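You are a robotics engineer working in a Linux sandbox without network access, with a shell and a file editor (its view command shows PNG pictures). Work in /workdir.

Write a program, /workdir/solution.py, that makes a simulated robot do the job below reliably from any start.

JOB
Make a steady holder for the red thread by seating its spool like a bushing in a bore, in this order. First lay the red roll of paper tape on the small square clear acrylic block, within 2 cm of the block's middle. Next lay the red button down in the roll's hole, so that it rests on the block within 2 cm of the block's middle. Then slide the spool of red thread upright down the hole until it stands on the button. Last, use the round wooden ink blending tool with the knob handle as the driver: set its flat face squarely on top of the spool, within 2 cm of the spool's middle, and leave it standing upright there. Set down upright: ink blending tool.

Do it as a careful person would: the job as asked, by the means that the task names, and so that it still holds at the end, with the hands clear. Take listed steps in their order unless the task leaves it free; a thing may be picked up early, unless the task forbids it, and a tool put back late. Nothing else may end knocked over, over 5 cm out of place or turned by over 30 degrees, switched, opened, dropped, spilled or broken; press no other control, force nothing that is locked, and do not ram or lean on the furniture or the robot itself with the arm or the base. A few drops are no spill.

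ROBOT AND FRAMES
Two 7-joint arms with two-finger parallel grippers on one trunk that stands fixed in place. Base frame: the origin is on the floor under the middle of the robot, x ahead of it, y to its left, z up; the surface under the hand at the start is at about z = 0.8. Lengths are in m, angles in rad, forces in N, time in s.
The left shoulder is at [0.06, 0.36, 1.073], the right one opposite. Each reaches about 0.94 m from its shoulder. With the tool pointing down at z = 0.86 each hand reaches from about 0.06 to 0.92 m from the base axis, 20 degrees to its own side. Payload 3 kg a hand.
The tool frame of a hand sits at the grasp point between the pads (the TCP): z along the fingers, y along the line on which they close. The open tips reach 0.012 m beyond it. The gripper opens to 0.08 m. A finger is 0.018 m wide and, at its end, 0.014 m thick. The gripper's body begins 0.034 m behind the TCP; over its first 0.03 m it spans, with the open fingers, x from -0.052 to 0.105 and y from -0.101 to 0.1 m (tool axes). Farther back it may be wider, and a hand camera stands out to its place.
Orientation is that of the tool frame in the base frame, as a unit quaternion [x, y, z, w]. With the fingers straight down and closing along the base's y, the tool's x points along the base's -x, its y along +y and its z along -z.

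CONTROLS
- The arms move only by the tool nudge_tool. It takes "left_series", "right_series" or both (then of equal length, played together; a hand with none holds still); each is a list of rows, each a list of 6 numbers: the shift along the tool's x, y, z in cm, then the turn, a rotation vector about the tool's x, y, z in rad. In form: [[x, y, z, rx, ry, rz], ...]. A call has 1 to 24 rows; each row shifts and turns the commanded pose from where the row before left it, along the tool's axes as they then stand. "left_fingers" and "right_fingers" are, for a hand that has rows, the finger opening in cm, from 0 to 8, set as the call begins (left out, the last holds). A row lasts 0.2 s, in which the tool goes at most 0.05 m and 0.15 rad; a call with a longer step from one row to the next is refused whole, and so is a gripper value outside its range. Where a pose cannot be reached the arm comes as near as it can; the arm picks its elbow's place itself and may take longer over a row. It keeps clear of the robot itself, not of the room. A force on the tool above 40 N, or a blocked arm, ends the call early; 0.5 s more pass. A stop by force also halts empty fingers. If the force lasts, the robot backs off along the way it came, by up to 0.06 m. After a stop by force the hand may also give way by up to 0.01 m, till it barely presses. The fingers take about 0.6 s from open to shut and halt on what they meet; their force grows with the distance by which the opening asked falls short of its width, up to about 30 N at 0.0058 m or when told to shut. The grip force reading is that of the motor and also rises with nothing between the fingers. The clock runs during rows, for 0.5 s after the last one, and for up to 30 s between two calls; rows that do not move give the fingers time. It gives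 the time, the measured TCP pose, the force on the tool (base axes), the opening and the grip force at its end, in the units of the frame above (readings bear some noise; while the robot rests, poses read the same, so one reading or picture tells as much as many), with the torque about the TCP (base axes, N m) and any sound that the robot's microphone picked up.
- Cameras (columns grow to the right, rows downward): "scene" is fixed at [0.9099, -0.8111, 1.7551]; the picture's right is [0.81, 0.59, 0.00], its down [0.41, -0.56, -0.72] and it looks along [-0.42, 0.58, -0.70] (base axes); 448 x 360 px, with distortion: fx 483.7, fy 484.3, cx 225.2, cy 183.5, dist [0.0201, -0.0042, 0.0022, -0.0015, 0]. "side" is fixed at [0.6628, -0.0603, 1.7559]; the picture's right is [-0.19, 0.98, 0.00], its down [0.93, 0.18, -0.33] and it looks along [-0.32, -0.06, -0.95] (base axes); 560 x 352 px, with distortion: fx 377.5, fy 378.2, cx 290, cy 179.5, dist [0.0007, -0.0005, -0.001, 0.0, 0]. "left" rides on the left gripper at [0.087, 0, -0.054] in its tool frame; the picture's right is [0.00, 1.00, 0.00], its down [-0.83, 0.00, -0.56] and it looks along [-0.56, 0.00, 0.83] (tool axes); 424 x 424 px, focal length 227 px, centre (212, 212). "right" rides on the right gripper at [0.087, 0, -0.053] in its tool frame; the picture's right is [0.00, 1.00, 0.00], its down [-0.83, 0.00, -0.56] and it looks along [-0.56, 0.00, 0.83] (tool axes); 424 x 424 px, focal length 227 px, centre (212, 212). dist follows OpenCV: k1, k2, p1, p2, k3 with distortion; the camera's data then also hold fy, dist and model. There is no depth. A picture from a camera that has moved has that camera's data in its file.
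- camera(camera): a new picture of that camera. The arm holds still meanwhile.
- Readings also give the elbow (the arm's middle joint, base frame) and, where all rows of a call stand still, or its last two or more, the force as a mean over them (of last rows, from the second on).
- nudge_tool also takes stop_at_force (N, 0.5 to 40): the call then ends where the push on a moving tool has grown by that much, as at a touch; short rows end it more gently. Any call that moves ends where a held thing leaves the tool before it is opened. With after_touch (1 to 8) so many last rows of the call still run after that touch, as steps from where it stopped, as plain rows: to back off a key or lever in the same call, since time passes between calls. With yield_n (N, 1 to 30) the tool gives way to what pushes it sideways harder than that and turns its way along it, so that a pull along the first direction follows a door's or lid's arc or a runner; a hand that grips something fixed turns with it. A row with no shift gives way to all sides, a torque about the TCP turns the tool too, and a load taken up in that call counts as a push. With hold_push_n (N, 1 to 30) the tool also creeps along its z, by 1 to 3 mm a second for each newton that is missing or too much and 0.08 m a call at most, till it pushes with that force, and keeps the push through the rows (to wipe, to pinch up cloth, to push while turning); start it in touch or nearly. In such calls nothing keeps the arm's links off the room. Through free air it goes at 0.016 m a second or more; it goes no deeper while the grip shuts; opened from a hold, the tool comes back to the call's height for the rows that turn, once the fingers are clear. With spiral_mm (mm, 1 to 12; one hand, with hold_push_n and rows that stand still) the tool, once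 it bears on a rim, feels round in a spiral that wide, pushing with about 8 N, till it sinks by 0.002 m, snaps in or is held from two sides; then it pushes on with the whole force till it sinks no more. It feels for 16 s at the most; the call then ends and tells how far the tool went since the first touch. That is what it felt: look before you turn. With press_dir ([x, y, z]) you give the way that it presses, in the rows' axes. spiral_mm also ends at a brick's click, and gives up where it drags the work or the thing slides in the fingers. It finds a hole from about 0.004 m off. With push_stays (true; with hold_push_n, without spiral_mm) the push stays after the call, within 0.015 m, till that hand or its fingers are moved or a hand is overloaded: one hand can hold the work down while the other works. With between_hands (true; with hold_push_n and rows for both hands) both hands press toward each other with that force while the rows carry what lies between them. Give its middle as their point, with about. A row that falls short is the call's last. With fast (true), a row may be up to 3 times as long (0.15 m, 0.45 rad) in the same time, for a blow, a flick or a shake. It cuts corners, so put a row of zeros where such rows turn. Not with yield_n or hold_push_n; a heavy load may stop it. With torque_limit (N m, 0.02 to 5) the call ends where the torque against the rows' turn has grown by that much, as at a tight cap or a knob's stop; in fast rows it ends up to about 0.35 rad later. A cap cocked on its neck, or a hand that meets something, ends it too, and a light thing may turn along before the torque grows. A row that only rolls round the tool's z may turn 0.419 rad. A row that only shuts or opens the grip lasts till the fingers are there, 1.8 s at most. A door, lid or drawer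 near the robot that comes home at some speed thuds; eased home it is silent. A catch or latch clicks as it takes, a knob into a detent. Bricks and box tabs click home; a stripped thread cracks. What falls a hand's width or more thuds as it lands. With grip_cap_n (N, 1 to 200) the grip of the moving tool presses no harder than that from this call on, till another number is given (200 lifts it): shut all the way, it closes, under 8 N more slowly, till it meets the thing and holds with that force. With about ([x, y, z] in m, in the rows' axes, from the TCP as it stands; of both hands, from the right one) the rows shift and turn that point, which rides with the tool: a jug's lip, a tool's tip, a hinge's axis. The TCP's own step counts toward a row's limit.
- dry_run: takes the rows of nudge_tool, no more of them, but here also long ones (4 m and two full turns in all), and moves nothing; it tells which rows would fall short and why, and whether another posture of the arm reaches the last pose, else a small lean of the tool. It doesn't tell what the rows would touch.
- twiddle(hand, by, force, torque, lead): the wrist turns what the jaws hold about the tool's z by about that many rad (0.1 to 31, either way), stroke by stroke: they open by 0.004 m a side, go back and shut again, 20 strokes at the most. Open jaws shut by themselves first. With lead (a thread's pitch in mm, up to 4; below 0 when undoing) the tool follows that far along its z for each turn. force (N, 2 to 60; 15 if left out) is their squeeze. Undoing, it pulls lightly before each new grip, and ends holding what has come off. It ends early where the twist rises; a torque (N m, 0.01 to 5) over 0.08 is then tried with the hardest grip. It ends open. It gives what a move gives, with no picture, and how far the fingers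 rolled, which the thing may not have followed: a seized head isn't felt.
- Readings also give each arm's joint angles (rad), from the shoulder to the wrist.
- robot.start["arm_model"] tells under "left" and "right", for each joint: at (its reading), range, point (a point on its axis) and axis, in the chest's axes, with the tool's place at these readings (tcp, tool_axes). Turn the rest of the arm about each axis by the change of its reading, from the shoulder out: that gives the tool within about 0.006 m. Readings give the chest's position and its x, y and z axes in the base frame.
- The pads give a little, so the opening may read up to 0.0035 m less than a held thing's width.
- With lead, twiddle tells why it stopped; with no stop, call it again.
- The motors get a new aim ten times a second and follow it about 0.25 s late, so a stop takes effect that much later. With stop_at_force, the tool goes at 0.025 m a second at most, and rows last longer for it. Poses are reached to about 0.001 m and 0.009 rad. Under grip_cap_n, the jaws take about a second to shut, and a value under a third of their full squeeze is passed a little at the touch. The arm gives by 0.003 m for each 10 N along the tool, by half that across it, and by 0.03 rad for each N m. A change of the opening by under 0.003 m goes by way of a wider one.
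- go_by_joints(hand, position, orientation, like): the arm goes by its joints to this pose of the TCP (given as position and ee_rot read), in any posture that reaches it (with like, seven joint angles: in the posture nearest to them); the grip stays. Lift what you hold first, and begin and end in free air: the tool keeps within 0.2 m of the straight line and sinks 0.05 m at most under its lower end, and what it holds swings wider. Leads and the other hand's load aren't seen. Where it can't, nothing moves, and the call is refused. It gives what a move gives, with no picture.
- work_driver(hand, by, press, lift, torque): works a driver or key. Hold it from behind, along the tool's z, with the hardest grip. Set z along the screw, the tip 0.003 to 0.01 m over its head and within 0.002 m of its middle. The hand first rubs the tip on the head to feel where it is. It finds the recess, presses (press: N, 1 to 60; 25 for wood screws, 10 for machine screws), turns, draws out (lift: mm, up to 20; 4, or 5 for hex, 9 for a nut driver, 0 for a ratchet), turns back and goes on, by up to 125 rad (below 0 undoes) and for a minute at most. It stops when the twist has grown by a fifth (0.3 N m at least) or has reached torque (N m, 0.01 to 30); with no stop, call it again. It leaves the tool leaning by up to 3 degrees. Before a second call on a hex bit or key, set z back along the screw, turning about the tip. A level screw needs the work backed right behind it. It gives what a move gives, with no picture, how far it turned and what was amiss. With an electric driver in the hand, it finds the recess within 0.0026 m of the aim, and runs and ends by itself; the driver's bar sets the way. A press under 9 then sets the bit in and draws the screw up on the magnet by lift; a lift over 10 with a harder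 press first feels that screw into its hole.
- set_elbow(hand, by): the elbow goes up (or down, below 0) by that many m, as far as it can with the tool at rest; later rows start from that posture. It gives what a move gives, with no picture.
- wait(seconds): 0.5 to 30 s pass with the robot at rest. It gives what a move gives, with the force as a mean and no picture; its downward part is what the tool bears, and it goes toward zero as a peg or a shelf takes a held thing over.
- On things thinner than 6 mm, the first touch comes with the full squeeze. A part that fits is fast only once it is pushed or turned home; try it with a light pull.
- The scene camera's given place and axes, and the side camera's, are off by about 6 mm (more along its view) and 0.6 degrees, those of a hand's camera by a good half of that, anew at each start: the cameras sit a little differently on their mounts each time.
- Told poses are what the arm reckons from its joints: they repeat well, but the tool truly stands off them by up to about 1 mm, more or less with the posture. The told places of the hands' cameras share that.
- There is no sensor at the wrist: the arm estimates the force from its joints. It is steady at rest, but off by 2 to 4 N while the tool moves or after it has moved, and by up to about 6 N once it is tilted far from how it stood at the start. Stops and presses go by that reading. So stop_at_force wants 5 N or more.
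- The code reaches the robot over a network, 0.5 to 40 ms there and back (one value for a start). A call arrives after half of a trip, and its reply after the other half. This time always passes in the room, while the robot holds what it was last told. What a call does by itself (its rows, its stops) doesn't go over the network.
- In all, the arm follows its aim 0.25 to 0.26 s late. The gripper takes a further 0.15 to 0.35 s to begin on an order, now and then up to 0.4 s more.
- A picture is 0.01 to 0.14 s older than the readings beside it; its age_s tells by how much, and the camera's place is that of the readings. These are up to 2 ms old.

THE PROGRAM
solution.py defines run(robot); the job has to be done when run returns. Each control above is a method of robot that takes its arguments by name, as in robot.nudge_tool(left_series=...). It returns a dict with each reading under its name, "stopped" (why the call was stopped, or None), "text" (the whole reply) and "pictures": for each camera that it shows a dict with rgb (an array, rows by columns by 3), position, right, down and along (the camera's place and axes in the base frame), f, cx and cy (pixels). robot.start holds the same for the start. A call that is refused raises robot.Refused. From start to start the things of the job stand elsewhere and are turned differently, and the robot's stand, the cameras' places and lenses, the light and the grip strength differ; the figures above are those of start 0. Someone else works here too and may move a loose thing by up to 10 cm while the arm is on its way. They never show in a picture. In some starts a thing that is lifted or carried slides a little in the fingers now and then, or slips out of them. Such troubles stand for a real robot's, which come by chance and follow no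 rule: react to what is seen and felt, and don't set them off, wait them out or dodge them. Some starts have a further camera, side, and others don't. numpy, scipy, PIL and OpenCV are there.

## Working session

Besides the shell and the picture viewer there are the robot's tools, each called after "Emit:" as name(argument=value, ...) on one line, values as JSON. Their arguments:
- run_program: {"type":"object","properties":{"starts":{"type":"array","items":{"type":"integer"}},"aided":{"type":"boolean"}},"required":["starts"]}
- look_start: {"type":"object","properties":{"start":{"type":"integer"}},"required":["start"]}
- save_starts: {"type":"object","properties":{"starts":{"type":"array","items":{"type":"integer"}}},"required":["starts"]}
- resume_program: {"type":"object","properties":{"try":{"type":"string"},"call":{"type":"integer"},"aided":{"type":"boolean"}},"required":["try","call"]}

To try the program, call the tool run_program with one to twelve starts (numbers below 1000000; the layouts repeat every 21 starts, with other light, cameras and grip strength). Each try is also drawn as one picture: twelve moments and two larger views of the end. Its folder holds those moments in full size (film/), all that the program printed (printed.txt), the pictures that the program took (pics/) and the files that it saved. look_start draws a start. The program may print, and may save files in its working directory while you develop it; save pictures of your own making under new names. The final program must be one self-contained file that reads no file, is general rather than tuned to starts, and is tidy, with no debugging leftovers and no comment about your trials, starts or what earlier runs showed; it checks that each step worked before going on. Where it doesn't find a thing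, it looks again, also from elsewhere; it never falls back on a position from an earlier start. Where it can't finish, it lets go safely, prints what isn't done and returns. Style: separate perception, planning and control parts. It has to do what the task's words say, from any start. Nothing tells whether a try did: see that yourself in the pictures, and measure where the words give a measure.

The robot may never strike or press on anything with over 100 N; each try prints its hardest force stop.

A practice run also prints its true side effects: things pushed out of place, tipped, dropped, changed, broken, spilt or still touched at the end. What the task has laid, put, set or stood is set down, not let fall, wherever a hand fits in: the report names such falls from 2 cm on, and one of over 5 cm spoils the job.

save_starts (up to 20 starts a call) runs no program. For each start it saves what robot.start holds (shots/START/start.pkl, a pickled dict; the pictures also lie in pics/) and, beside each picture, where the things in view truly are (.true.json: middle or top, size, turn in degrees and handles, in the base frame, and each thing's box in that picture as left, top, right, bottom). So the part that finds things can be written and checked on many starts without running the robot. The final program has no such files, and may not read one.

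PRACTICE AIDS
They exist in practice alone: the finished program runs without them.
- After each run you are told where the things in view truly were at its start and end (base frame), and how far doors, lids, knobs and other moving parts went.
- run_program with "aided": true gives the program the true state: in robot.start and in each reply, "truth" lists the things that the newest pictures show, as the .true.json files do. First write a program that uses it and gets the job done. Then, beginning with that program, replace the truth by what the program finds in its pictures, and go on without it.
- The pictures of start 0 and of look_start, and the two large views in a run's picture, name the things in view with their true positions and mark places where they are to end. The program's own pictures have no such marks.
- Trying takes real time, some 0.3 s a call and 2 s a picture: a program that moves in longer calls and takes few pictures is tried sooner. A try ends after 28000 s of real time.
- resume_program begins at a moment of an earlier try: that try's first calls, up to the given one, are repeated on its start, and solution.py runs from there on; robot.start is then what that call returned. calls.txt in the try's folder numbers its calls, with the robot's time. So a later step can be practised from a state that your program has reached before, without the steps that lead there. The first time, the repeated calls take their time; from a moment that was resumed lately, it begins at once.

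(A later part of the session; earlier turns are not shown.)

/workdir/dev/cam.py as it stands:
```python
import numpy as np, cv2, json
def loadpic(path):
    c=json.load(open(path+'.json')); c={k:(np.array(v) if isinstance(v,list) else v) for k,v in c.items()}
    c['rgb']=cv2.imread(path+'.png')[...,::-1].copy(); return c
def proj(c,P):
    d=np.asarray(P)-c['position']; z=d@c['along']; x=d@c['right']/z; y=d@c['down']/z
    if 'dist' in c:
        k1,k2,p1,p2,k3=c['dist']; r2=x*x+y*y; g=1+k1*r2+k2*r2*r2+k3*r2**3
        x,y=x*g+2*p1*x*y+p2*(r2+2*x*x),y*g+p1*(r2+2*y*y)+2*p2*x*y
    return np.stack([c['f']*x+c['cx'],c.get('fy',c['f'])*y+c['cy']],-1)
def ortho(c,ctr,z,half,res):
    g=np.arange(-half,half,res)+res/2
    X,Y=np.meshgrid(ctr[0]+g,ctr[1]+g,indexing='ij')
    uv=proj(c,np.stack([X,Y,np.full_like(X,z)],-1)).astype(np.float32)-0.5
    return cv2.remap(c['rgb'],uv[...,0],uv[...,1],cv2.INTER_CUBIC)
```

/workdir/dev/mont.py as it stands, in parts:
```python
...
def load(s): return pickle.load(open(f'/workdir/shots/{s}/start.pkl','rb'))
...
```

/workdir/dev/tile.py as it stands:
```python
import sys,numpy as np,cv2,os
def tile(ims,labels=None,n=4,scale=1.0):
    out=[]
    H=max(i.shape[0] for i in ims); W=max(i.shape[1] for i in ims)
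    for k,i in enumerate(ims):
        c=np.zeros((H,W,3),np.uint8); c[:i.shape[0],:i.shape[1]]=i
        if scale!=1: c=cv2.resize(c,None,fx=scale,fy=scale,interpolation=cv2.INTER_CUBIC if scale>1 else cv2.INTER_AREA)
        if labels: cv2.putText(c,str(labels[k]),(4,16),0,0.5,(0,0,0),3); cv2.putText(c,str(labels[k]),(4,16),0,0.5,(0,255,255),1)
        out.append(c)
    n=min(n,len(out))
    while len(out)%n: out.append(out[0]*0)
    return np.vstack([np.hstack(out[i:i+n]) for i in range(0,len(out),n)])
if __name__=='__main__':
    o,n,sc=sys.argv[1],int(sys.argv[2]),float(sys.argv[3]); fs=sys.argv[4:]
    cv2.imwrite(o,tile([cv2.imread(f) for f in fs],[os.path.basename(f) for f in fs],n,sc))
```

Emit:
run_program(starts=[1,2,3,4,5,6,7,8,9,10], aided=true)

```text
start 1: the program ran to its end; ended at 86 s after 60 calls; force stops 0; side effects: none; picture: runs/023_start1/film.png
truly, at the start (base frame, m): red paper tape roll middle [0.504, 0.103, 0.807], turned 57.0 degrees; small acrylic block middle [0.712, -0.058, 0.809], turned -75.0 degrees; button middle [0.538, -0.299, 0.802], turned 146.0 degrees; thread spool middle [0.565, 0.101, 0.821], turned 139.0 degrees; ink blending tool middle [0.43, 0.1, 0.832], turned 153.0 degrees; button middle [0.555, -0.25, 0.802], turned -90.0 degrees; teal sparkle pen middle [0.627, -0.415, 0.806], turned 92.0 degrees; large acrylic block middle [0.655, 0.225, 0.806], turned -82.0 degrees; silver sparkle pen middle [0.664, -0.418, 0.806], turned 95.0 degrees; fine-tip glue bottle middle [0.555, -0.45, 0.812], turned -90.0 degrees; glue nozzle middle [0.595, -0.45, 0.812], turned -90.0 degrees; medium silver snowflake middle [0.727, -0.048, 0.804], turned -88.0 degrees; white background card middle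 [0.67, 0.35, 0.8], turned -94.0 degrees; gold sparkle pen middle [0.701, -0.422, 0.806], turned 98.0 degrees; wax picker middle [0.735, -0.397, 0.804], turned -3.0 degrees; large silver snowflake middle [0.784, -0.084, 0.804], turned -33.0 degrees
truly, at the end (base frame, m): red paper tape roll middle [0.504, 0.103, 0.807], turned 57.0 degrees; small acrylic block middle [0.712, -0.058, 0.809], turned -75.0 degrees; button middle [0.538, -0.299, 0.802], turned 146.0 degrees; thread spool middle [0.565, 0.101, 0.821], turned 139.0 degrees; ink blending tool middle [0.43, 0.1, 0.832], turned 153.0 degrees; medium silver snowflake middle [0.727, -0.048, 0.804], turned -88.0 degrees; white card panel middle [0.768, -0.055, 0.804], turned -129.0 degrees; grid paper pad middle [0.774, -0.061, 0.802], turned -90.0 degrees; small silver snowflake middle [0.769, -0.017, 0.804], turned -67.0 degrees; large silver snowflake middle [0.784, -0.084, 0.804], turned -33.0 degrees; practice card middle [0.906, -0.193, 0.816], turned -100.0 degrees; aqua snowflake middle [0.881, -0.228, 0.817], turned -77.0 degrees; scratched cutting plate middle [0.9, -0.208, 0.814], turned -96.0 degrees; frosted base plate middle [0.902, -0.212, 0.807], turned -97.0 degrees; button middle [0.555, -0.25, 0.802], turned -90.0 degrees; yellow plastic shim middle [0.908, -0.209, 0.812], turned -93.0 degrees
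SHORT right [ 0.538 -0.299  0.9  ] 1.63 0.0 [-0.0008 -0.0007 -0.0017] 0.003 None [-0.045, 0.096, 0.169, 2.461, -0.031, 0.586, -1.48]

start 2: the program ran to its end; ended at 79 s after 60 calls; force stops 0; side effects: none; picture: runs/023_start2/film.png
truly, at the start (base frame, m): red paper tape roll middle [0.4, -0.046, 0.807], turned 141.0 degrees; small acrylic block middle [0.712, -0.108, 0.809], turned -75.0 degrees; button middle [0.516, -0.231, 0.802], turned 168.0 degrees; thread spool middle [0.578, 0.019, 0.821], turned -139.0 degrees; ink blending tool middle [0.464, 0.059, 0.832], turned -160.0 degrees; button middle [0.555, -0.3, 0.802], turned -90.0 degrees; large acrylic block middle [0.655, 0.175, 0.806], turned -82.0 degrees; teal sparkle pen middle [0.627, -0.465, 0.806], turned 92.0 degrees; fine-tip glue bottle middle [0.555, -0.5, 0.812], turned -90.0 degrees; glue nozzle middle [0.595, -0.5, 0.812], turned -90.0 degrees; white background card middle [0.67, 0.3, 0.8], turned -94.0 degrees; silver sparkle pen middle [0.664, -0.468, 0.806], turned 95.0 degrees; cream note card middle [0.755, 0.175, 0.8], turned -87.0 degrees; gold sparkle pen middle [0.701, -0.472, 0.806], turned 98.0 degrees; teal pen cap middle [0.629, -0.52, 0.806], turned 92.0 degrees; wax picker middle [0.735, -0.447, 0.804], turned -3.0 degrees
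truly, at the end (base frame, m): red paper tape roll middle [0.4, -0.046, 0.807], turned 141.0 degrees; small acrylic block middle [0.712, -0.108, 0.809], turned -75.0 degrees; button middle [0.516, -0.231, 0.802], turned 168.0 degrees; thread spool middle [0.577, 0.083, 0.821], turned -140.0 degrees; ink blending tool middle [0.464, 0.059, 0.832], turned -160.0 degrees; medium silver snowflake middle [0.727, -0.098, 0.804], turned -88.0 degrees; white card panel middle [0.768, -0.105, 0.804], turned -129.0 degrees; small silver snowflake middle [0.769, -0.067, 0.804], turned -67.0 degrees; grid paper pad middle [0.774, -0.111, 0.802], turned -90.0 degrees; large silver snowflake middle [0.784, -0.134, 0.804], turned -33.0 degrees; button middle [0.555, -0.3, 0.802], turned -90.0 degrees; large acrylic block middle [0.655, 0.175, 0.806], turned -82.0 degrees; practice card middle [0.906, -0.243, 0.816], turned -100.0 degrees; aqua snowflake middle [0.881, -0.278, 0.817], turned -77.0 degrees; scratched cutting plate middle [0.9, -0.258, 0.814], turned -96.0 degrees; cream note card middle [0.755, 0.175, 0.8], turned -87.0 degrees
SHORT left [0.464 0.059 1.   ] -0.64 0.0 [-0.0013  0.0018 -0.0004] 0.007 None [0.555, -0.049, 0.086, 2.327, 0.0, 0.859, 0.0]

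start 3: the program ran to its end; ended at 76 s after 60 calls; force stops 0; side effects: none; picture: runs/023_start3/film.png
truly, at the start (base frame, m): red paper tape roll middle [0.476, -0.167, 0.807], turned -82.0 degrees; small acrylic block middle [0.712, -0.008, 0.809], turned -75.0 degrees; button middle [0.416, -0.197, 0.802], turned 38.0 degrees; thread spool middle [0.588, 0.353, 0.821], turned -23.0 degrees; ink blending tool middle [0.462, 0.05, 0.832], turned -61.0 degrees; button middle [0.555, -0.2, 0.802], turned -90.0 degrees; medium silver snowflake middle [0.727, 0.003, 0.804], turned -88.0 degrees; large silver snowflake middle [0.784, -0.034, 0.804], turned -33.0 degrees; white card panel middle [0.768, -0.005, 0.804], turned -129.0 degrees; grid paper pad middle [0.774, -0.011, 0.802], turned -90.0 degrees; small silver snowflake middle [0.769, 0.033, 0.804], turned -67.0 degrees; aqua snowflake middle [0.882, -0.178, 0.817], turned -77.0 degrees; large acrylic block middle [0.655, 0.275, 0.806], turned -82.0 degrees; scratched cutting plate middle [0.901, -0.157, 0.814], turned -96.0 degrees; white background card middle [0.67, 0.4, 0.8], turned -94.0 degrees; silver sparkle pen middle [0.664, -0.368, 0.806], turned 95.0 degrees
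truly, at the end (base frame, m): red paper tape roll middle [0.476, -0.167, 0.807], turned -82.0 degrees; small acrylic block middle [0.712, -0.008, 0.809], turned -75.0 degrees; button middle [0.416, -0.197, 0.802], turned 38.0 degrees; thread spool middle [0.588, 0.353, 0.821], turned -23.0 degrees; ink blending tool middle [0.462, 0.05, 0.832], turned -61.0 degrees; medium silver snowflake middle [0.727, 0.003, 0.804], turned -88.0 degrees; white card panel middle [0.768, -0.005, 0.804], turned -129.0 degrees; grid paper pad middle [0.774, -0.011, 0.802], turned -90.0 degrees; small silver snowflake middle [0.769, 0.033, 0.804], turned -67.0 degrees; large silver snowflake middle [0.784, -0.034, 0.804], turned -33.0 degrees; practice card middle [0.906, -0.143, 0.816], turned -100.0 degrees; aqua snowflake middle [0.882, -0.178, 0.817], turned -77.0 degrees; scratched cutting plate middle [0.901, -0.157, 0.814], turned -96.0 degrees; frosted base plate middle [0.902, -0.162, 0.807], turned -97.0 degrees; yellow plastic shim middle [0.908, -0.159, 0.812], turned -93.0 degrees; button middle [0.555, -0.2, 0.802], turned -90.0 degrees
truly, parts that move: die press crank turns from 0 (shut) to 1440 (open) degrees: 0 at the start, 0 to 0 on the way, 0 at the end; star punch button slides from 0 (shut) to 8 (open) mm: -0 at the start, -0 to -0 on the way, -0 at the end

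start 4: the program ran to its end; ended at 78 s after 60 calls; force stops 0; side effects: none; picture: runs/023_start4/film.png
truly, at the start (base frame, m): red paper tape roll middle [0.398, 0.093, 0.807], turned 136.0 degrees; small acrylic block middle [0.712, -0.058, 0.809], turned -75.0 degrees; button middle [0.407, -0.238, 0.802], turned -174.0 degrees; thread spool middle [0.533, 0.273, 0.821], turned 40.0 degrees; ink blending tool middle [0.479, 0.078, 0.832], turned -40.0 degrees; button middle [0.555, -0.25, 0.802], turned -90.0 degrees; large acrylic block middle [0.655, 0.225, 0.806], turned -82.0 degrees; white background card middle [0.67, 0.35, 0.8], turned -94.0 degrees; medium silver snowflake middle [0.727, -0.047, 0.804], turned -88.0 degrees; cream note card middle [0.755, 0.225, 0.8], turned -87.0 degrees; teal sparkle pen middle [0.627, -0.414, 0.806], turned 92.0 degrees; white card panel middle [0.768, -0.055, 0.804], turned -129.0 degrees; grid paper pad middle [0.774, -0.061, 0.802], turned -90.0 degrees; large silver snowflake middle [0.784, -0.084, 0.804], turned -33.0 degrees; fine-tip glue bottle middle [0.555, -0.45, 0.812], turned -90.0 degrees; small silver snowflake middle [0.769, -0.017, 0.804], turned -67.0 degrees
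truly, at the end (base frame, m): red paper tape roll middle [0.398, 0.093, 0.807], turned 136.0 degrees; small acrylic block middle [0.712, -0.058, 0.809], turned -75.0 degrees; button middle [0.407, -0.238, 0.802], turned -174.0 degrees; thread spool middle [0.533, 0.273, 0.821], turned 40.0 degrees; ink blending tool middle [0.479, 0.078, 0.832], turned -40.0 degrees; medium silver snowflake middle [0.727, -0.047, 0.804], turned -88.0 degrees; white card panel middle [0.768, -0.055, 0.804], turned -129.0 degrees; grid paper pad middle [0.774, -0.061, 0.802], turned -90.0 degrees; small silver snowflake middle [0.769, -0.017, 0.804], turned -67.0 degrees; large silver snowflake middle [0.784, -0.084, 0.804], turned -33.0 degrees; practice card middle [0.906, -0.193, 0.816], turned -100.0 degrees; aqua snowflake middle [0.882, -0.228, 0.817], turned -77.0 degrees; scratched cutting plate middle [0.901, -0.207, 0.814], turned -96.0 degrees; frosted base plate middle [0.902, -0.212, 0.807], turned -97.0 degrees; yellow plastic shim middle [0.908, -0.209, 0.812], turned -93.0 degrees; button middle [0.555, -0.25, 0.802], turned -90.0 degrees

start 5: the program ran to its end; ended at 77 s after 60 calls; force stops 0; side effects: none; picture: runs/023_start5/film.png
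truly, at the start (base frame, m): red paper tape roll middle [0.449, -0.205, 0.807], turned 91.0 degrees; small acrylic block middle [0.612, -0.058, 0.809], turned -75.0 degrees; button middle [0.493, -0.133, 0.802], turned 178.0 degrees; thread spool middle [0.467, 0.376, 0.821], turned -129.0 degrees; ink blending tool middle [0.441, -0.08, 0.832], turned 130.0 degrees; large acrylic block middle [0.555, 0.225, 0.806], turned -82.0 degrees; cream note card middle [0.655, 0.225, 0.8], turned -87.0 degrees; white background card middle [0.57, 0.35, 0.8], turned -94.0 degrees; noel stamp middle [0.735, 0.32, 0.813], turned -100.0 degrees; blue ink pad lid middle [0.755, 0.225, 0.812], turned -95.0 degrees; blue ink pad middle [0.755, 0.225, 0.807], turned -95.0 degrees; joy stamp middle [0.8, 0.325, 0.813], turned -84.0 degrees; button middle [0.455, -0.25, 0.802], turned -90.0 degrees; star punch button middle [0.785, 0.465, 0.838], slid to -0.0 (shut 0.0, open 0.008); medium silver snowflake middle [0.627, -0.048, 0.804], turned -88.0 degrees; large silver snowflake middle [0.684, -0.084, 0.804], turned -33.0 degrees
truly, at the end (base frame, m): red paper tape roll middle [0.449, -0.205, 0.807], turned 91.0 degrees; small acrylic block middle [0.612, -0.058, 0.809], turned -75.0 degrees; button middle [0.493, -0.133, 0.802], turned 178.0 degrees; thread spool middle [0.467, 0.376, 0.821], turned -129.0 degrees; ink blending tool middle [0.441, -0.08, 0.832], turned 130.0 degrees; medium silver snowflake middle [0.627, -0.048, 0.804], turned -88.0 degrees; white card panel middle [0.668, -0.055, 0.804], turned -129.0 degrees; grid paper pad middle [0.674, -0.061, 0.802], turned -90.0 degrees; small silver snowflake middle [0.669, -0.017, 0.804], turned -67.0 degrees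; large silver snowflake middle [0.684, -0.084, 0.804], turned -33.0 degrees; practice card middle [0.806, -0.193, 0.816], turned -100.0 degrees; aqua snowflake middle [0.781, -0.228, 0.817], turned -77.0 degrees; scratched cutting plate middle [0.8, -0.208, 0.814], turned -96.0 degrees; frosted base plate middle [0.802, -0.212, 0.807], turned -97.0 degrees; yellow plastic shim middle [0.808, -0.209, 0.812], turned -93.0 degrees; button middle [0.455, -0.25, 0.802], turned -90.0 degrees
truly, parts that move: star punch button slides from 0 (shut) to 8 (open) mm: -0 at the start, -0 to -0 on the way, -0 at the end; die press crank turns from 0 (shut) to 1440 (open) degrees: 0 at the start, 0 to 0 on the way, 0 at the end

start 6: the program ran to its end; ended at 76 s after 60 calls; force stops 0; side effects: none; picture: runs/023_start6/film.png
truly, at the start (base frame, m): red paper tape roll middle [0.317, -0.061, 0.807], turned 175.0 degrees; small acrylic block middle [0.612, -0.058, 0.809], turned -75.0 degrees; button middle [0.274, -0.264, 0.802], turned 49.0 degrees; thread spool middle [0.362, 0.291, 0.821], turned -41.0 degrees; ink blending tool middle [0.389, 0.189, 0.832], turned 159.0 degrees; large silver snowflake middle [0.684, -0.084, 0.804], turned -33.0 degrees; grid paper pad middle [0.674, -0.061, 0.802], turned -90.0 degrees; white card panel middle [0.668, -0.055, 0.804], turned -129.0 degrees; medium silver snowflake middle [0.627, -0.047, 0.804], turned -88.0 degrees; small silver snowflake middle [0.669, -0.017, 0.804], turned -67.0 degrees; aqua snowflake middle [0.782, -0.228, 0.817], turned -77.0 degrees; practice card middle [0.806, -0.193, 0.816], turned -100.0 degrees; scratched cutting plate middle [0.801, -0.207, 0.814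], turned -96.0 degrees; yellow plastic shim middle [0.808, -0.209, 0.812], turned -93.0 degrees; frosted base plate middle [0.802, -0.212, 0.807], turned -97.0 degrees; button middle [0.455, -0.25, 0.802], turned -90.0 degrees
truly, at the end (base frame, m): red paper tape roll middle [0.317, -0.061, 0.807], turned 175.0 degrees; small acrylic block middle [0.612, -0.058, 0.809], turned -75.0 degrees; button middle [0.274, -0.264, 0.802], turned 49.0 degrees; thread spool middle [0.362, 0.291, 0.821], turned -41.0 degrees; ink blending tool middle [0.389, 0.189, 0.832], turned 159.0 degrees; medium silver snowflake middle [0.627, -0.047, 0.804], turned -88.0 degrees; white card panel middle [0.668, -0.055, 0.804], turned -129.0 degrees; grid paper pad middle [0.674, -0.061, 0.802], turned -90.0 degrees; small silver snowflake middle [0.669, -0.017, 0.804], turned -67.0 degrees; large silver snowflake middle [0.684, -0.084, 0.804], turned -33.0 degrees; practice card middle [0.806, -0.193, 0.816], turned -100.0 degrees; aqua snowflake middle [0.782, -0.228, 0.817], turned -77.0 degrees; scratched cutting plate middle [0.801, -0.207, 0.814], turned -96.0 degrees; frosted base plate middle [0.802, -0.212, 0.807], turned -97.0 degrees; yellow plastic shim middle [0.808, -0.209, 0.812], turned -93.0 degrees; button middle [0.455, -0.25, 0.802], turned -90.0 degrees
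SHORT right [ 0.274 -0.264  0.9  ] 0.42 0.0 [0.0022 0.0008 0.0563] 0.006 None [-0.56, -1.714, 1.155, 3.033, 1.168, 1.759, -0.887]
SHORT right [ 0.274 -0.264  0.9  ] 1.92 0.0 [0.0019 0.0008 0.0561] 0.004 None [-0.565, -1.721, 1.157, 3.033, 1.173, 1.768, -2.386]
SHORT right [ 0.274 -0.264  1.   ] 0.42 0.0 [ 0.0022 -0.0001  0.0567] 0.006 None [-0.567, -1.503, 0.756, 2.868, 0.756, 1.703, -0.801]
SHORT right [ 0.568 -0.082  1.   ] 0.5 0.0 [0.0021 0.0006 0.0549] 0.015 None [-1.389, -1.005, 1.47, 1.876, 0.995, 1.503, -0.632]
SHORT right [ 0.612 -0.058  0.91 ] 0.5 0.0 [0.0017 0.0008 0.0548] 0.012 None [-1.56, -1.096, 1.682, 1.772, 1.112, 1.393, -0.62]
SHORT right [ 0.612 -0.058  0.91 ] 2.0 0.0 [0.0022 0.0005 0.0548] 0.01 None [-1.592, -0.918, 1.812, 1.792, 0.948, 1.253, -2.061]
SHORT right [ 0.612 -0.058  0.91 ] 3.5 0.0 [0.0016 0.0007 0.0549] 0.006 None [-1.677, -0.716, 1.997, 1.817, 0.726, 1.112, -3.447]
SHORT right [ 0.612 -0.058  1.   ] 0.5 0.0 [0.002  0.0003 0.0542] 0.005 None [-1.552, -1.031, 1.555, 1.682, 1.033, 1.531, -0.581]
SHORT right [ 0.38  -0.486  1.12 ] 0 0 [0.0031 0.0008 0.0564] 0.007 None [-1.44, -0.998, 0.709, 2.384, 0.581, 1.618, -0.981]

start 7: the program ran to its end; ended at 78 s after 60 calls; force stops 0; side effects: none; picture: runs/023_start7/film.png
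truly, at the start (base frame, m): red paper tape roll middle [0.598, 0.025, 0.807], turned 89.0 degrees; small acrylic block middle [0.862, 0.042, 0.809], turned -75.0 degrees; button middle [0.57, -0.231, 0.802], turned 48.0 degrees; thread spool middle [0.627, 0.212, 0.821], turned -163.0 degrees; ink blending tool middle [0.536, 0.088, 0.832], turned -68.0 degrees; button middle [0.705, -0.15, 0.802], turned -90.0 degrees; fine-tip glue bottle middle [0.705, -0.35, 0.812], turned -90.0 degrees; glue nozzle middle [0.745, -0.35, 0.812], turned -90.0 degrees; teal sparkle pen middle [0.777, -0.315, 0.806], turned 92.0 degrees; silver sparkle pen middle [0.814, -0.318, 0.806], turned 95.0 degrees; teal pen cap middle [0.779, -0.37, 0.806], turned 92.0 degrees; gold sparkle pen middle [0.851, -0.322, 0.806], turned 98.0 degrees; silver pen cap middle [0.819, -0.374, 0.806], turned 95.0 degrees; wax picker middle [0.885, -0.297, 0.804], turned -3.0 degrees; large acrylic block middle [0.805, 0.325, 0.806], turned -82.0 degrees; gold pen cap middle [0.858, -0.377, 0.806], turned 98.0 degrees
truly, at the end (base frame, m): red paper tape roll middle [0.598, 0.025, 0.807], turned 89.0 degrees; small acrylic block middle [0.862, 0.042, 0.809], turned -75.0 degrees; button middle [0.57, -0.231, 0.802], turned 48.0 degrees; thread spool middle [0.627, 0.212, 0.821], turned -163.0 degrees; ink blending tool middle [0.536, 0.088, 0.832], turned -68.0 degrees; medium silver snowflake middle [0.877, 0.052, 0.804], turned -88.0 degrees; small silver snowflake middle [0.919, 0.083, 0.804], turned -67.0 degrees; white card panel middle [0.918, 0.045, 0.804], turned -129.0 degrees; grid paper pad middle [0.924, 0.039, 0.802], turned -90.0 degrees; large silver snowflake middle [0.934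, 0.016, 0.804], turned -33.0 degrees; button middle [0.705, -0.15, 0.802], turned -90.0 degrees; large acrylic block middle [0.805, 0.325, 0.806], turned -82.0 degrees; cream note card middle [0.905, 0.325, 0.8], turned -87.0 degrees; aqua snowflake middle [1.032, -0.128, 0.817], turned -77.0 degrees; practice card middle [1.056, -0.093, 0.816], turned -100.0 degrees; scratched cutting plate middle [1.05, -0.108, 0.814], turned -96.0 degrees

start 8: the program ran to its end; ended at 82 s after 60 calls; force stops 0; side effects: none; picture: runs/023_start8/film.png
truly, at the start (base frame, m): red paper tape roll middle [0.478, -0.038, 0.807], turned -151.0 degrees; small acrylic block middle [0.612, -0.008, 0.809], turned -75.0 degrees; button middle [0.444, -0.302, 0.802], turned 157.0 degrees; thread spool middle [0.444, 0.068, 0.821], turned -31.0 degrees; ink blending tool middle [0.381, -0.065, 0.832], turned 173.0 degrees; small silver snowflake middle [0.669, 0.033, 0.804], turned -67.0 degrees; button middle [0.455, -0.2, 0.802], turned -90.0 degrees; cream note card middle [0.655, 0.275, 0.8], turned -87.0 degrees; teal sparkle pen middle [0.527, -0.364, 0.806], turned 92.0 degrees; medium silver snowflake middle [0.627, 0.003, 0.804], turned -88.0 degrees; large acrylic block middle [0.555, 0.275, 0.806], turned -82.0 degrees; fine-tip glue bottle middle [0.455, -0.4, 0.812], turned -90.0 degrees; glue nozzle middle [0.495, -0.4, 0.812], turned -90.0 degrees; blue ink pad lid middle [0.755, 0.275, 0.812], turned -95.0 degrees; white card panel middle [0.668, -0.005, 0.804], turned -129.0 degrees; silver sparkle pen middle [0.564, -0.368, 0.806], turned 95.0 degrees
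truly, at the end (base frame, m): red paper tape roll middle [0.478, -0.038, 0.807], turned -151.0 degrees; small acrylic block middle [0.612, -0.008, 0.809], turned -75.0 degrees; button middle [0.444, -0.302, 0.802], turned 157.0 degrees; thread spool middle [0.444, 0.068, 0.821], turned -31.0 degrees; ink blending tool middle [0.381, -0.065, 0.832], turned 173.0 degrees; medium silver snowflake middle [0.627, 0.003, 0.804], turned -88.0 degrees; white card panel middle [0.668, -0.005, 0.804], turned -129.0 degrees; grid paper pad middle [0.674, -0.011, 0.802], turned -90.0 degrees; small silver snowflake middle [0.669, 0.033, 0.804], turned -67.0 degrees; large silver snowflake middle [0.684, -0.034, 0.804], turned -33.0 degrees; practice card middle [0.806, -0.143, 0.816], turned -100.0 degrees; aqua snowflake middle [0.782, -0.178, 0.817], turned -77.0 degrees; scratched cutting plate middle [0.801, -0.157, 0.814], turned -96.0 degrees; frosted base plate middle [0.802, -0.162, 0.807], turned -97.0 degrees; yellow plastic shim middle [0.808, -0.159, 0.812], turned -93.0 degrees; button middle [0.455, -0.2, 0.802], turned -90.0 degrees

start 9: the program ran to its end; ended at 80 s after 60 calls; force stops 0; side effects: none; picture: runs/023_start9/film.png
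truly, at the start (base frame, m): red paper tape roll middle [0.386, -0.15, 0.807], turned 68.0 degrees; small acrylic block middle [0.612, -0.108, 0.809], turned -75.0 degrees; button middle [0.475, -0.349, 0.802], turned -122.0 degrees; thread spool middle [0.399, 0.083, 0.821], turned 161.0 degrees; ink blending tool middle [0.316, 0.11, 0.832], turned -61.0 degrees; large acrylic block middle [0.555, 0.175, 0.806], turned -82.0 degrees; white background card middle [0.57, 0.3, 0.8], turned -94.0 degrees; cream note card middle [0.655, 0.175, 0.8], turned -87.0 degrees; button middle [0.455, -0.3, 0.802], turned -90.0 degrees; noel stamp middle [0.735, 0.27, 0.813], turned -100.0 degrees; blue ink pad lid middle [0.755, 0.175, 0.812], turned -95.0 degrees; blue ink pad middle [0.755, 0.175, 0.807], turned -95.0 degrees; teal sparkle pen middle [0.527, -0.465, 0.806], turned 92.0 degrees; fine-tip glue bottle middle [0.455, -0.5, 0.812], turned -90.0 degrees; glue nozzle middle [0.495, -0.5, 0.812], turned -90.0 degrees; small silver snowflake middle [0.669, -0.067, 0.804], turned -67.0 degrees
truly, at the end (base frame, m): red paper tape roll middle [0.386, -0.15, 0.807], turned 68.0 degrees; small acrylic block middle [0.612, -0.108, 0.809], turned -75.0 degrees; button middle [0.475, -0.349, 0.802], turned -122.0 degrees; thread spool middle [0.399, 0.083, 0.821], turned 161.0 degrees; ink blending tool middle [0.316, 0.11, 0.832], turned -61.0 degrees; medium silver snowflake middle [0.627, -0.098, 0.804], turned -88.0 degrees; white card panel middle [0.668, -0.105, 0.804], turned -129.0 degrees; grid paper pad middle [0.674, -0.111, 0.802], turned -90.0 degrees; small silver snowflake middle [0.669, -0.067, 0.804], turned -67.0 degrees; large silver snowflake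 middle [0.684, -0.134, 0.804], turned -33.0 degrees; practice card middle [0.806, -0.243, 0.816], turned -100.0 degrees; aqua snowflake middle [0.781, -0.278, 0.817], turned -77.0 degrees; scratched cutting plate middle [0.8, -0.258, 0.814], turned -96.0 degrees; frosted base plate middle [0.802, -0.262, 0.807], turned -97.0 degrees; yellow plastic shim middle [0.808, -0.259, 0.812], turned -93.0 degrees; button middle [0.455, -0.3, 0.802], turned -90.0 degrees

start 10: the program ran to its end; ended at 79 s after 60 calls; force stops 0; side effects: none; picture: runs/023_start10/film.png
truly, at the start (base frame, m): red paper tape roll middle [0.312, -0.089, 0.807], turned 141.0 degrees; small acrylic block middle [0.612, -0.008, 0.809], turned -75.0 degrees; button middle [0.375, -0.008, 0.802], turned -165.0 degrees; thread spool middle [0.413, 0.167, 0.821], turned -76.0 degrees; ink blending tool middle [0.42, 0.32, 0.832], turned 46.0 degrees; button middle [0.455, -0.2, 0.802], turned -90.0 degrees; large acrylic block middle [0.555, 0.275, 0.806], turned -82.0 degrees; white background card middle [0.57, 0.4, 0.8], turned -94.0 degrees; medium silver snowflake middle [0.627, 0.003, 0.804], turned -88.0 degrees; large silver snowflake middle [0.684, -0.034, 0.804], turned -33.0 degrees; white card panel middle [0.668, -0.005, 0.804], turned -129.0 degrees; grid paper pad middle [0.674, -0.011, 0.802], turned -90.0 degrees; teal sparkle pen middle [0.527, -0.364, 0.806], turned 92.0 degrees; cream note card middle [0.655, 0.275, 0.8], turned -87.0 degrees; silver sparkle pen middle [0.564, -0.368, 0.806], turned 95.0 degrees; small silver snowflake middle [0.669, 0.033, 0.804], turned -67.0 degrees
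truly, at the end (base frame, m): red paper tape roll middle [0.312, -0.089, 0.807], turned 141.0 degrees; small acrylic block middle [0.612, -0.008, 0.809], turned -75.0 degrees; button middle [0.375, -0.008, 0.802], turned -165.0 degrees; thread spool middle [0.413, 0.167, 0.821], turned -76.0 degrees; ink blending tool middle [0.42, 0.32, 0.832], turned 46.0 degrees; medium silver snowflake middle [0.627, 0.003, 0.804], turned -88.0 degrees; white card panel middle [0.668, -0.005, 0.804], turned -129.0 degrees; grid paper pad middle [0.674, -0.011, 0.802], turned -90.0 degrees; small silver snowflake middle [0.669, 0.033, 0.804], turned -67.0 degrees; large silver snowflake middle [0.684, -0.034, 0.804], turned -33.0 degrees; practice card middle [0.806, -0.143, 0.816], turned -100.0 degrees; aqua snowflake middle [0.782, -0.178, 0.817], turned -77.0 degrees; scratched cutting plate middle [0.801, -0.157, 0.814], turned -96.0 degrees; frosted base plate middle [0.802, -0.162, 0.807], turned -97.0 degrees; yellow plastic shim middle [0.808, -0.159, 0.812], turned -93.0 degrees; button middle [0.455, -0.2, 0.802], turned -90.0 degrees
```

```bash
cd /workdir/dev; cat > data.py <<'E'
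import pickle,glob,numpy as np,cv2
from tile import tile
from cam import proj, ortho
def logs(pat='023'):
    for f in sorted(glob.glob(f'/workdir/runs/{pat}_*/log.pkl'),key=lambda f:int(f.split('start')[1].split('/')[0])):
        yield int(f.split('start')[1].split('/')[0]),pickle.load(open(f,'rb'))
NAMES=dict(roll='red paper tape roll',block='small acrylic block',spool='thread spool',tool='ink blending tool',button='button')
def tr(e,kind):
    c=[np.array(t['centre']) for t in (e[4] or []) if t['name']==NAMES[kind]]
    return c
def show(ims,labels=None,n=4,scale=1.0): cv2.imwrite('/workdir/dev/a.png',tile([i[...,::-1] for i in ims],labels,n,scale))
E
python3 - <<'E'
from data import *
ims=[];lab=[]
for s,log in logs():
    for e in log:
        if e[0] in('block0','block1','block2','block5'):
            c=tr(e,'block')[0]; o=ortho(e[2],c,0.814,0.06,0.0005)
            ims.append(o); lab.append(f'{s} {e[0]}')
show(ims,lab,8,1.0)
E
```

```text
(no output)
```

View /workdir/dev/a.png

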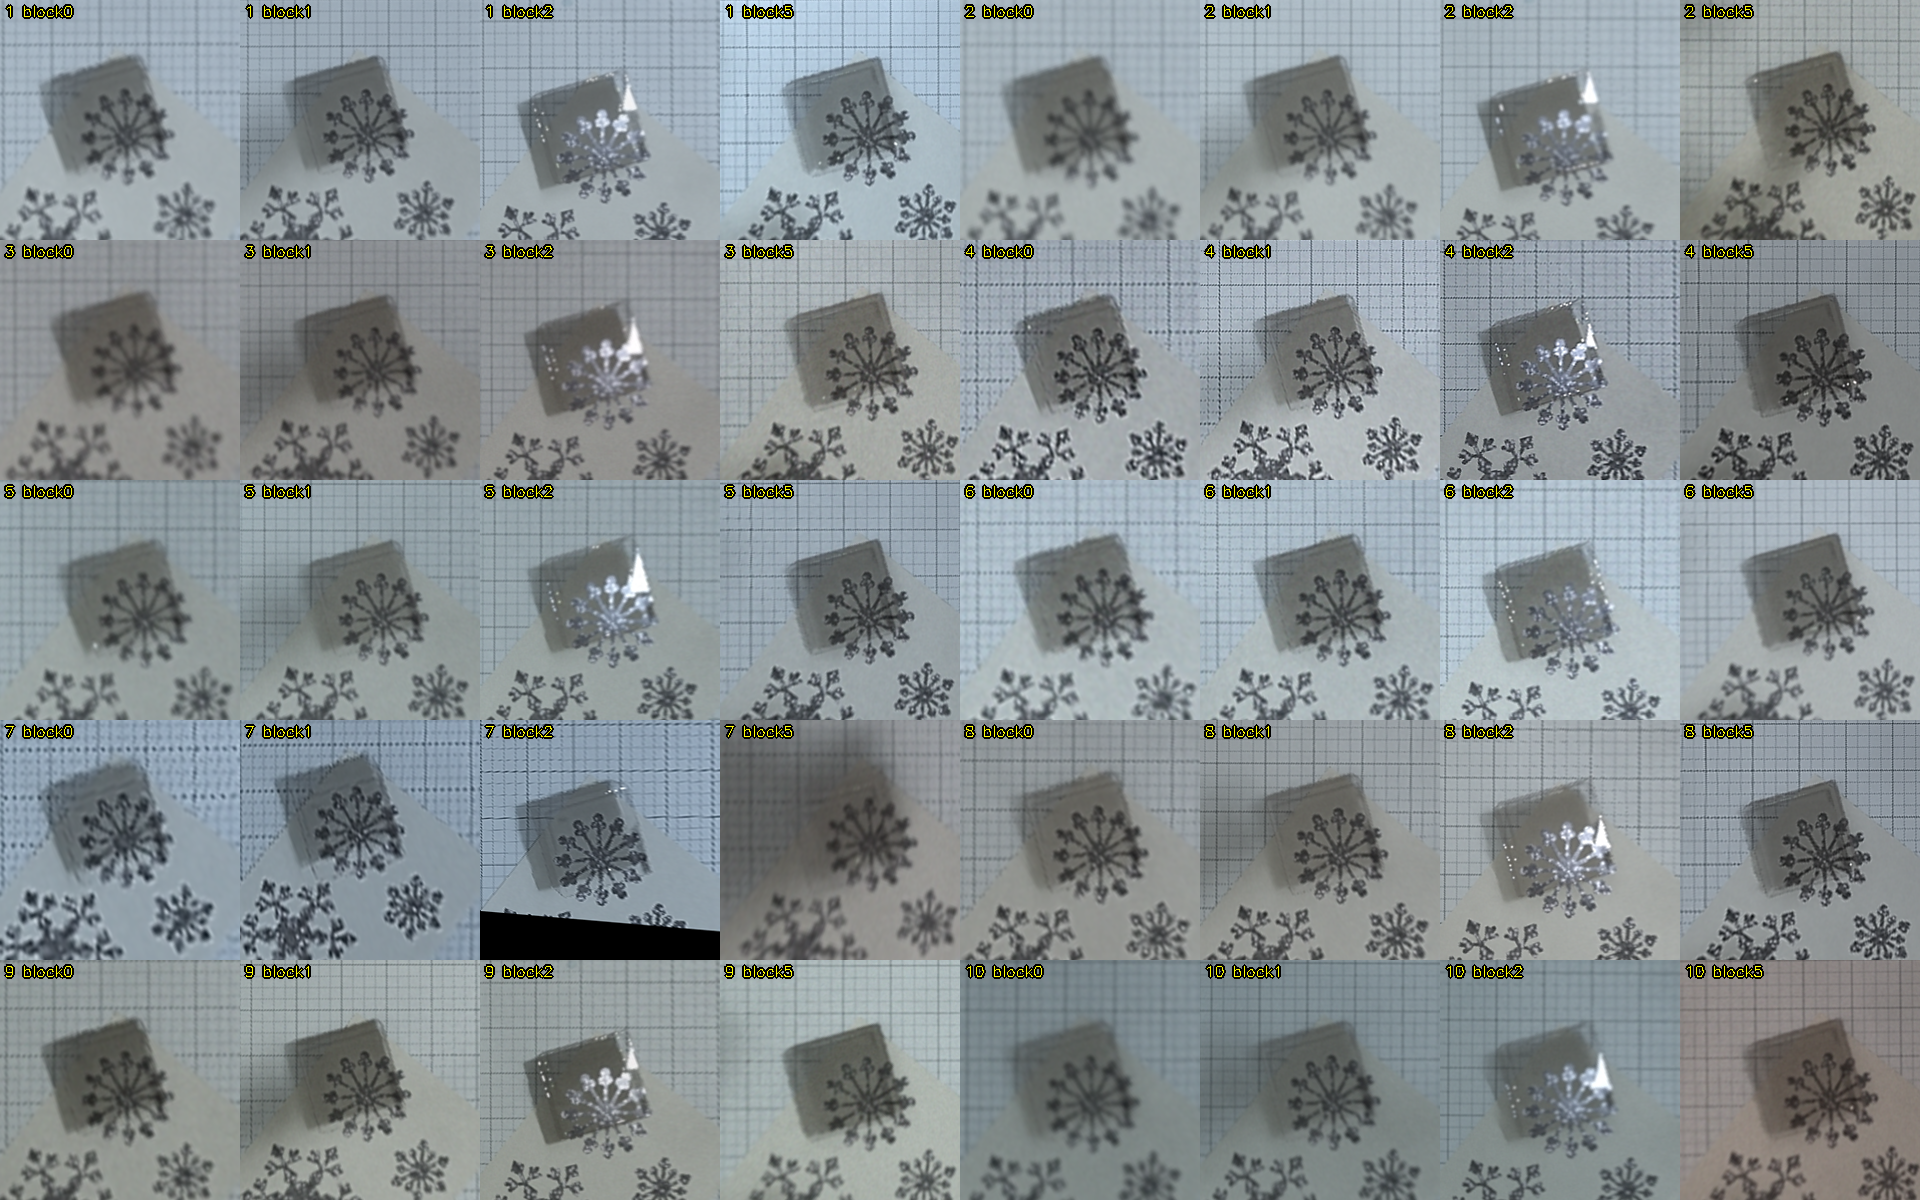

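```bash
cd /workdir/dev; python3 - <<'E'
from data import *
ims=[];lab=[]
for s,log in logs():
    if s in (1,7):
        for e in log:
            if e[0][0]=='S': ims.append(e[2]['rgb']); lab.append(f'{s} {e[0]} {e[1]}')
show(ims,lab,4,1.1)
ims=[];lab=[]
for s,log in logs():
    if s in (1,2,3,7,10):
        for e in log:
            if e[0] in ('roll0','roll1','roll2','button0','spool0','spool1','tool0','tool1'):
                ims.append(e[2]['rgb'][150:270,152:272]); lab.append(f'{s} {e[0]}')
cv2.imwrite('b.png',tile([i[...,::-1] for i in ims],lab,8,2))
E
```

```text
(no output)
```

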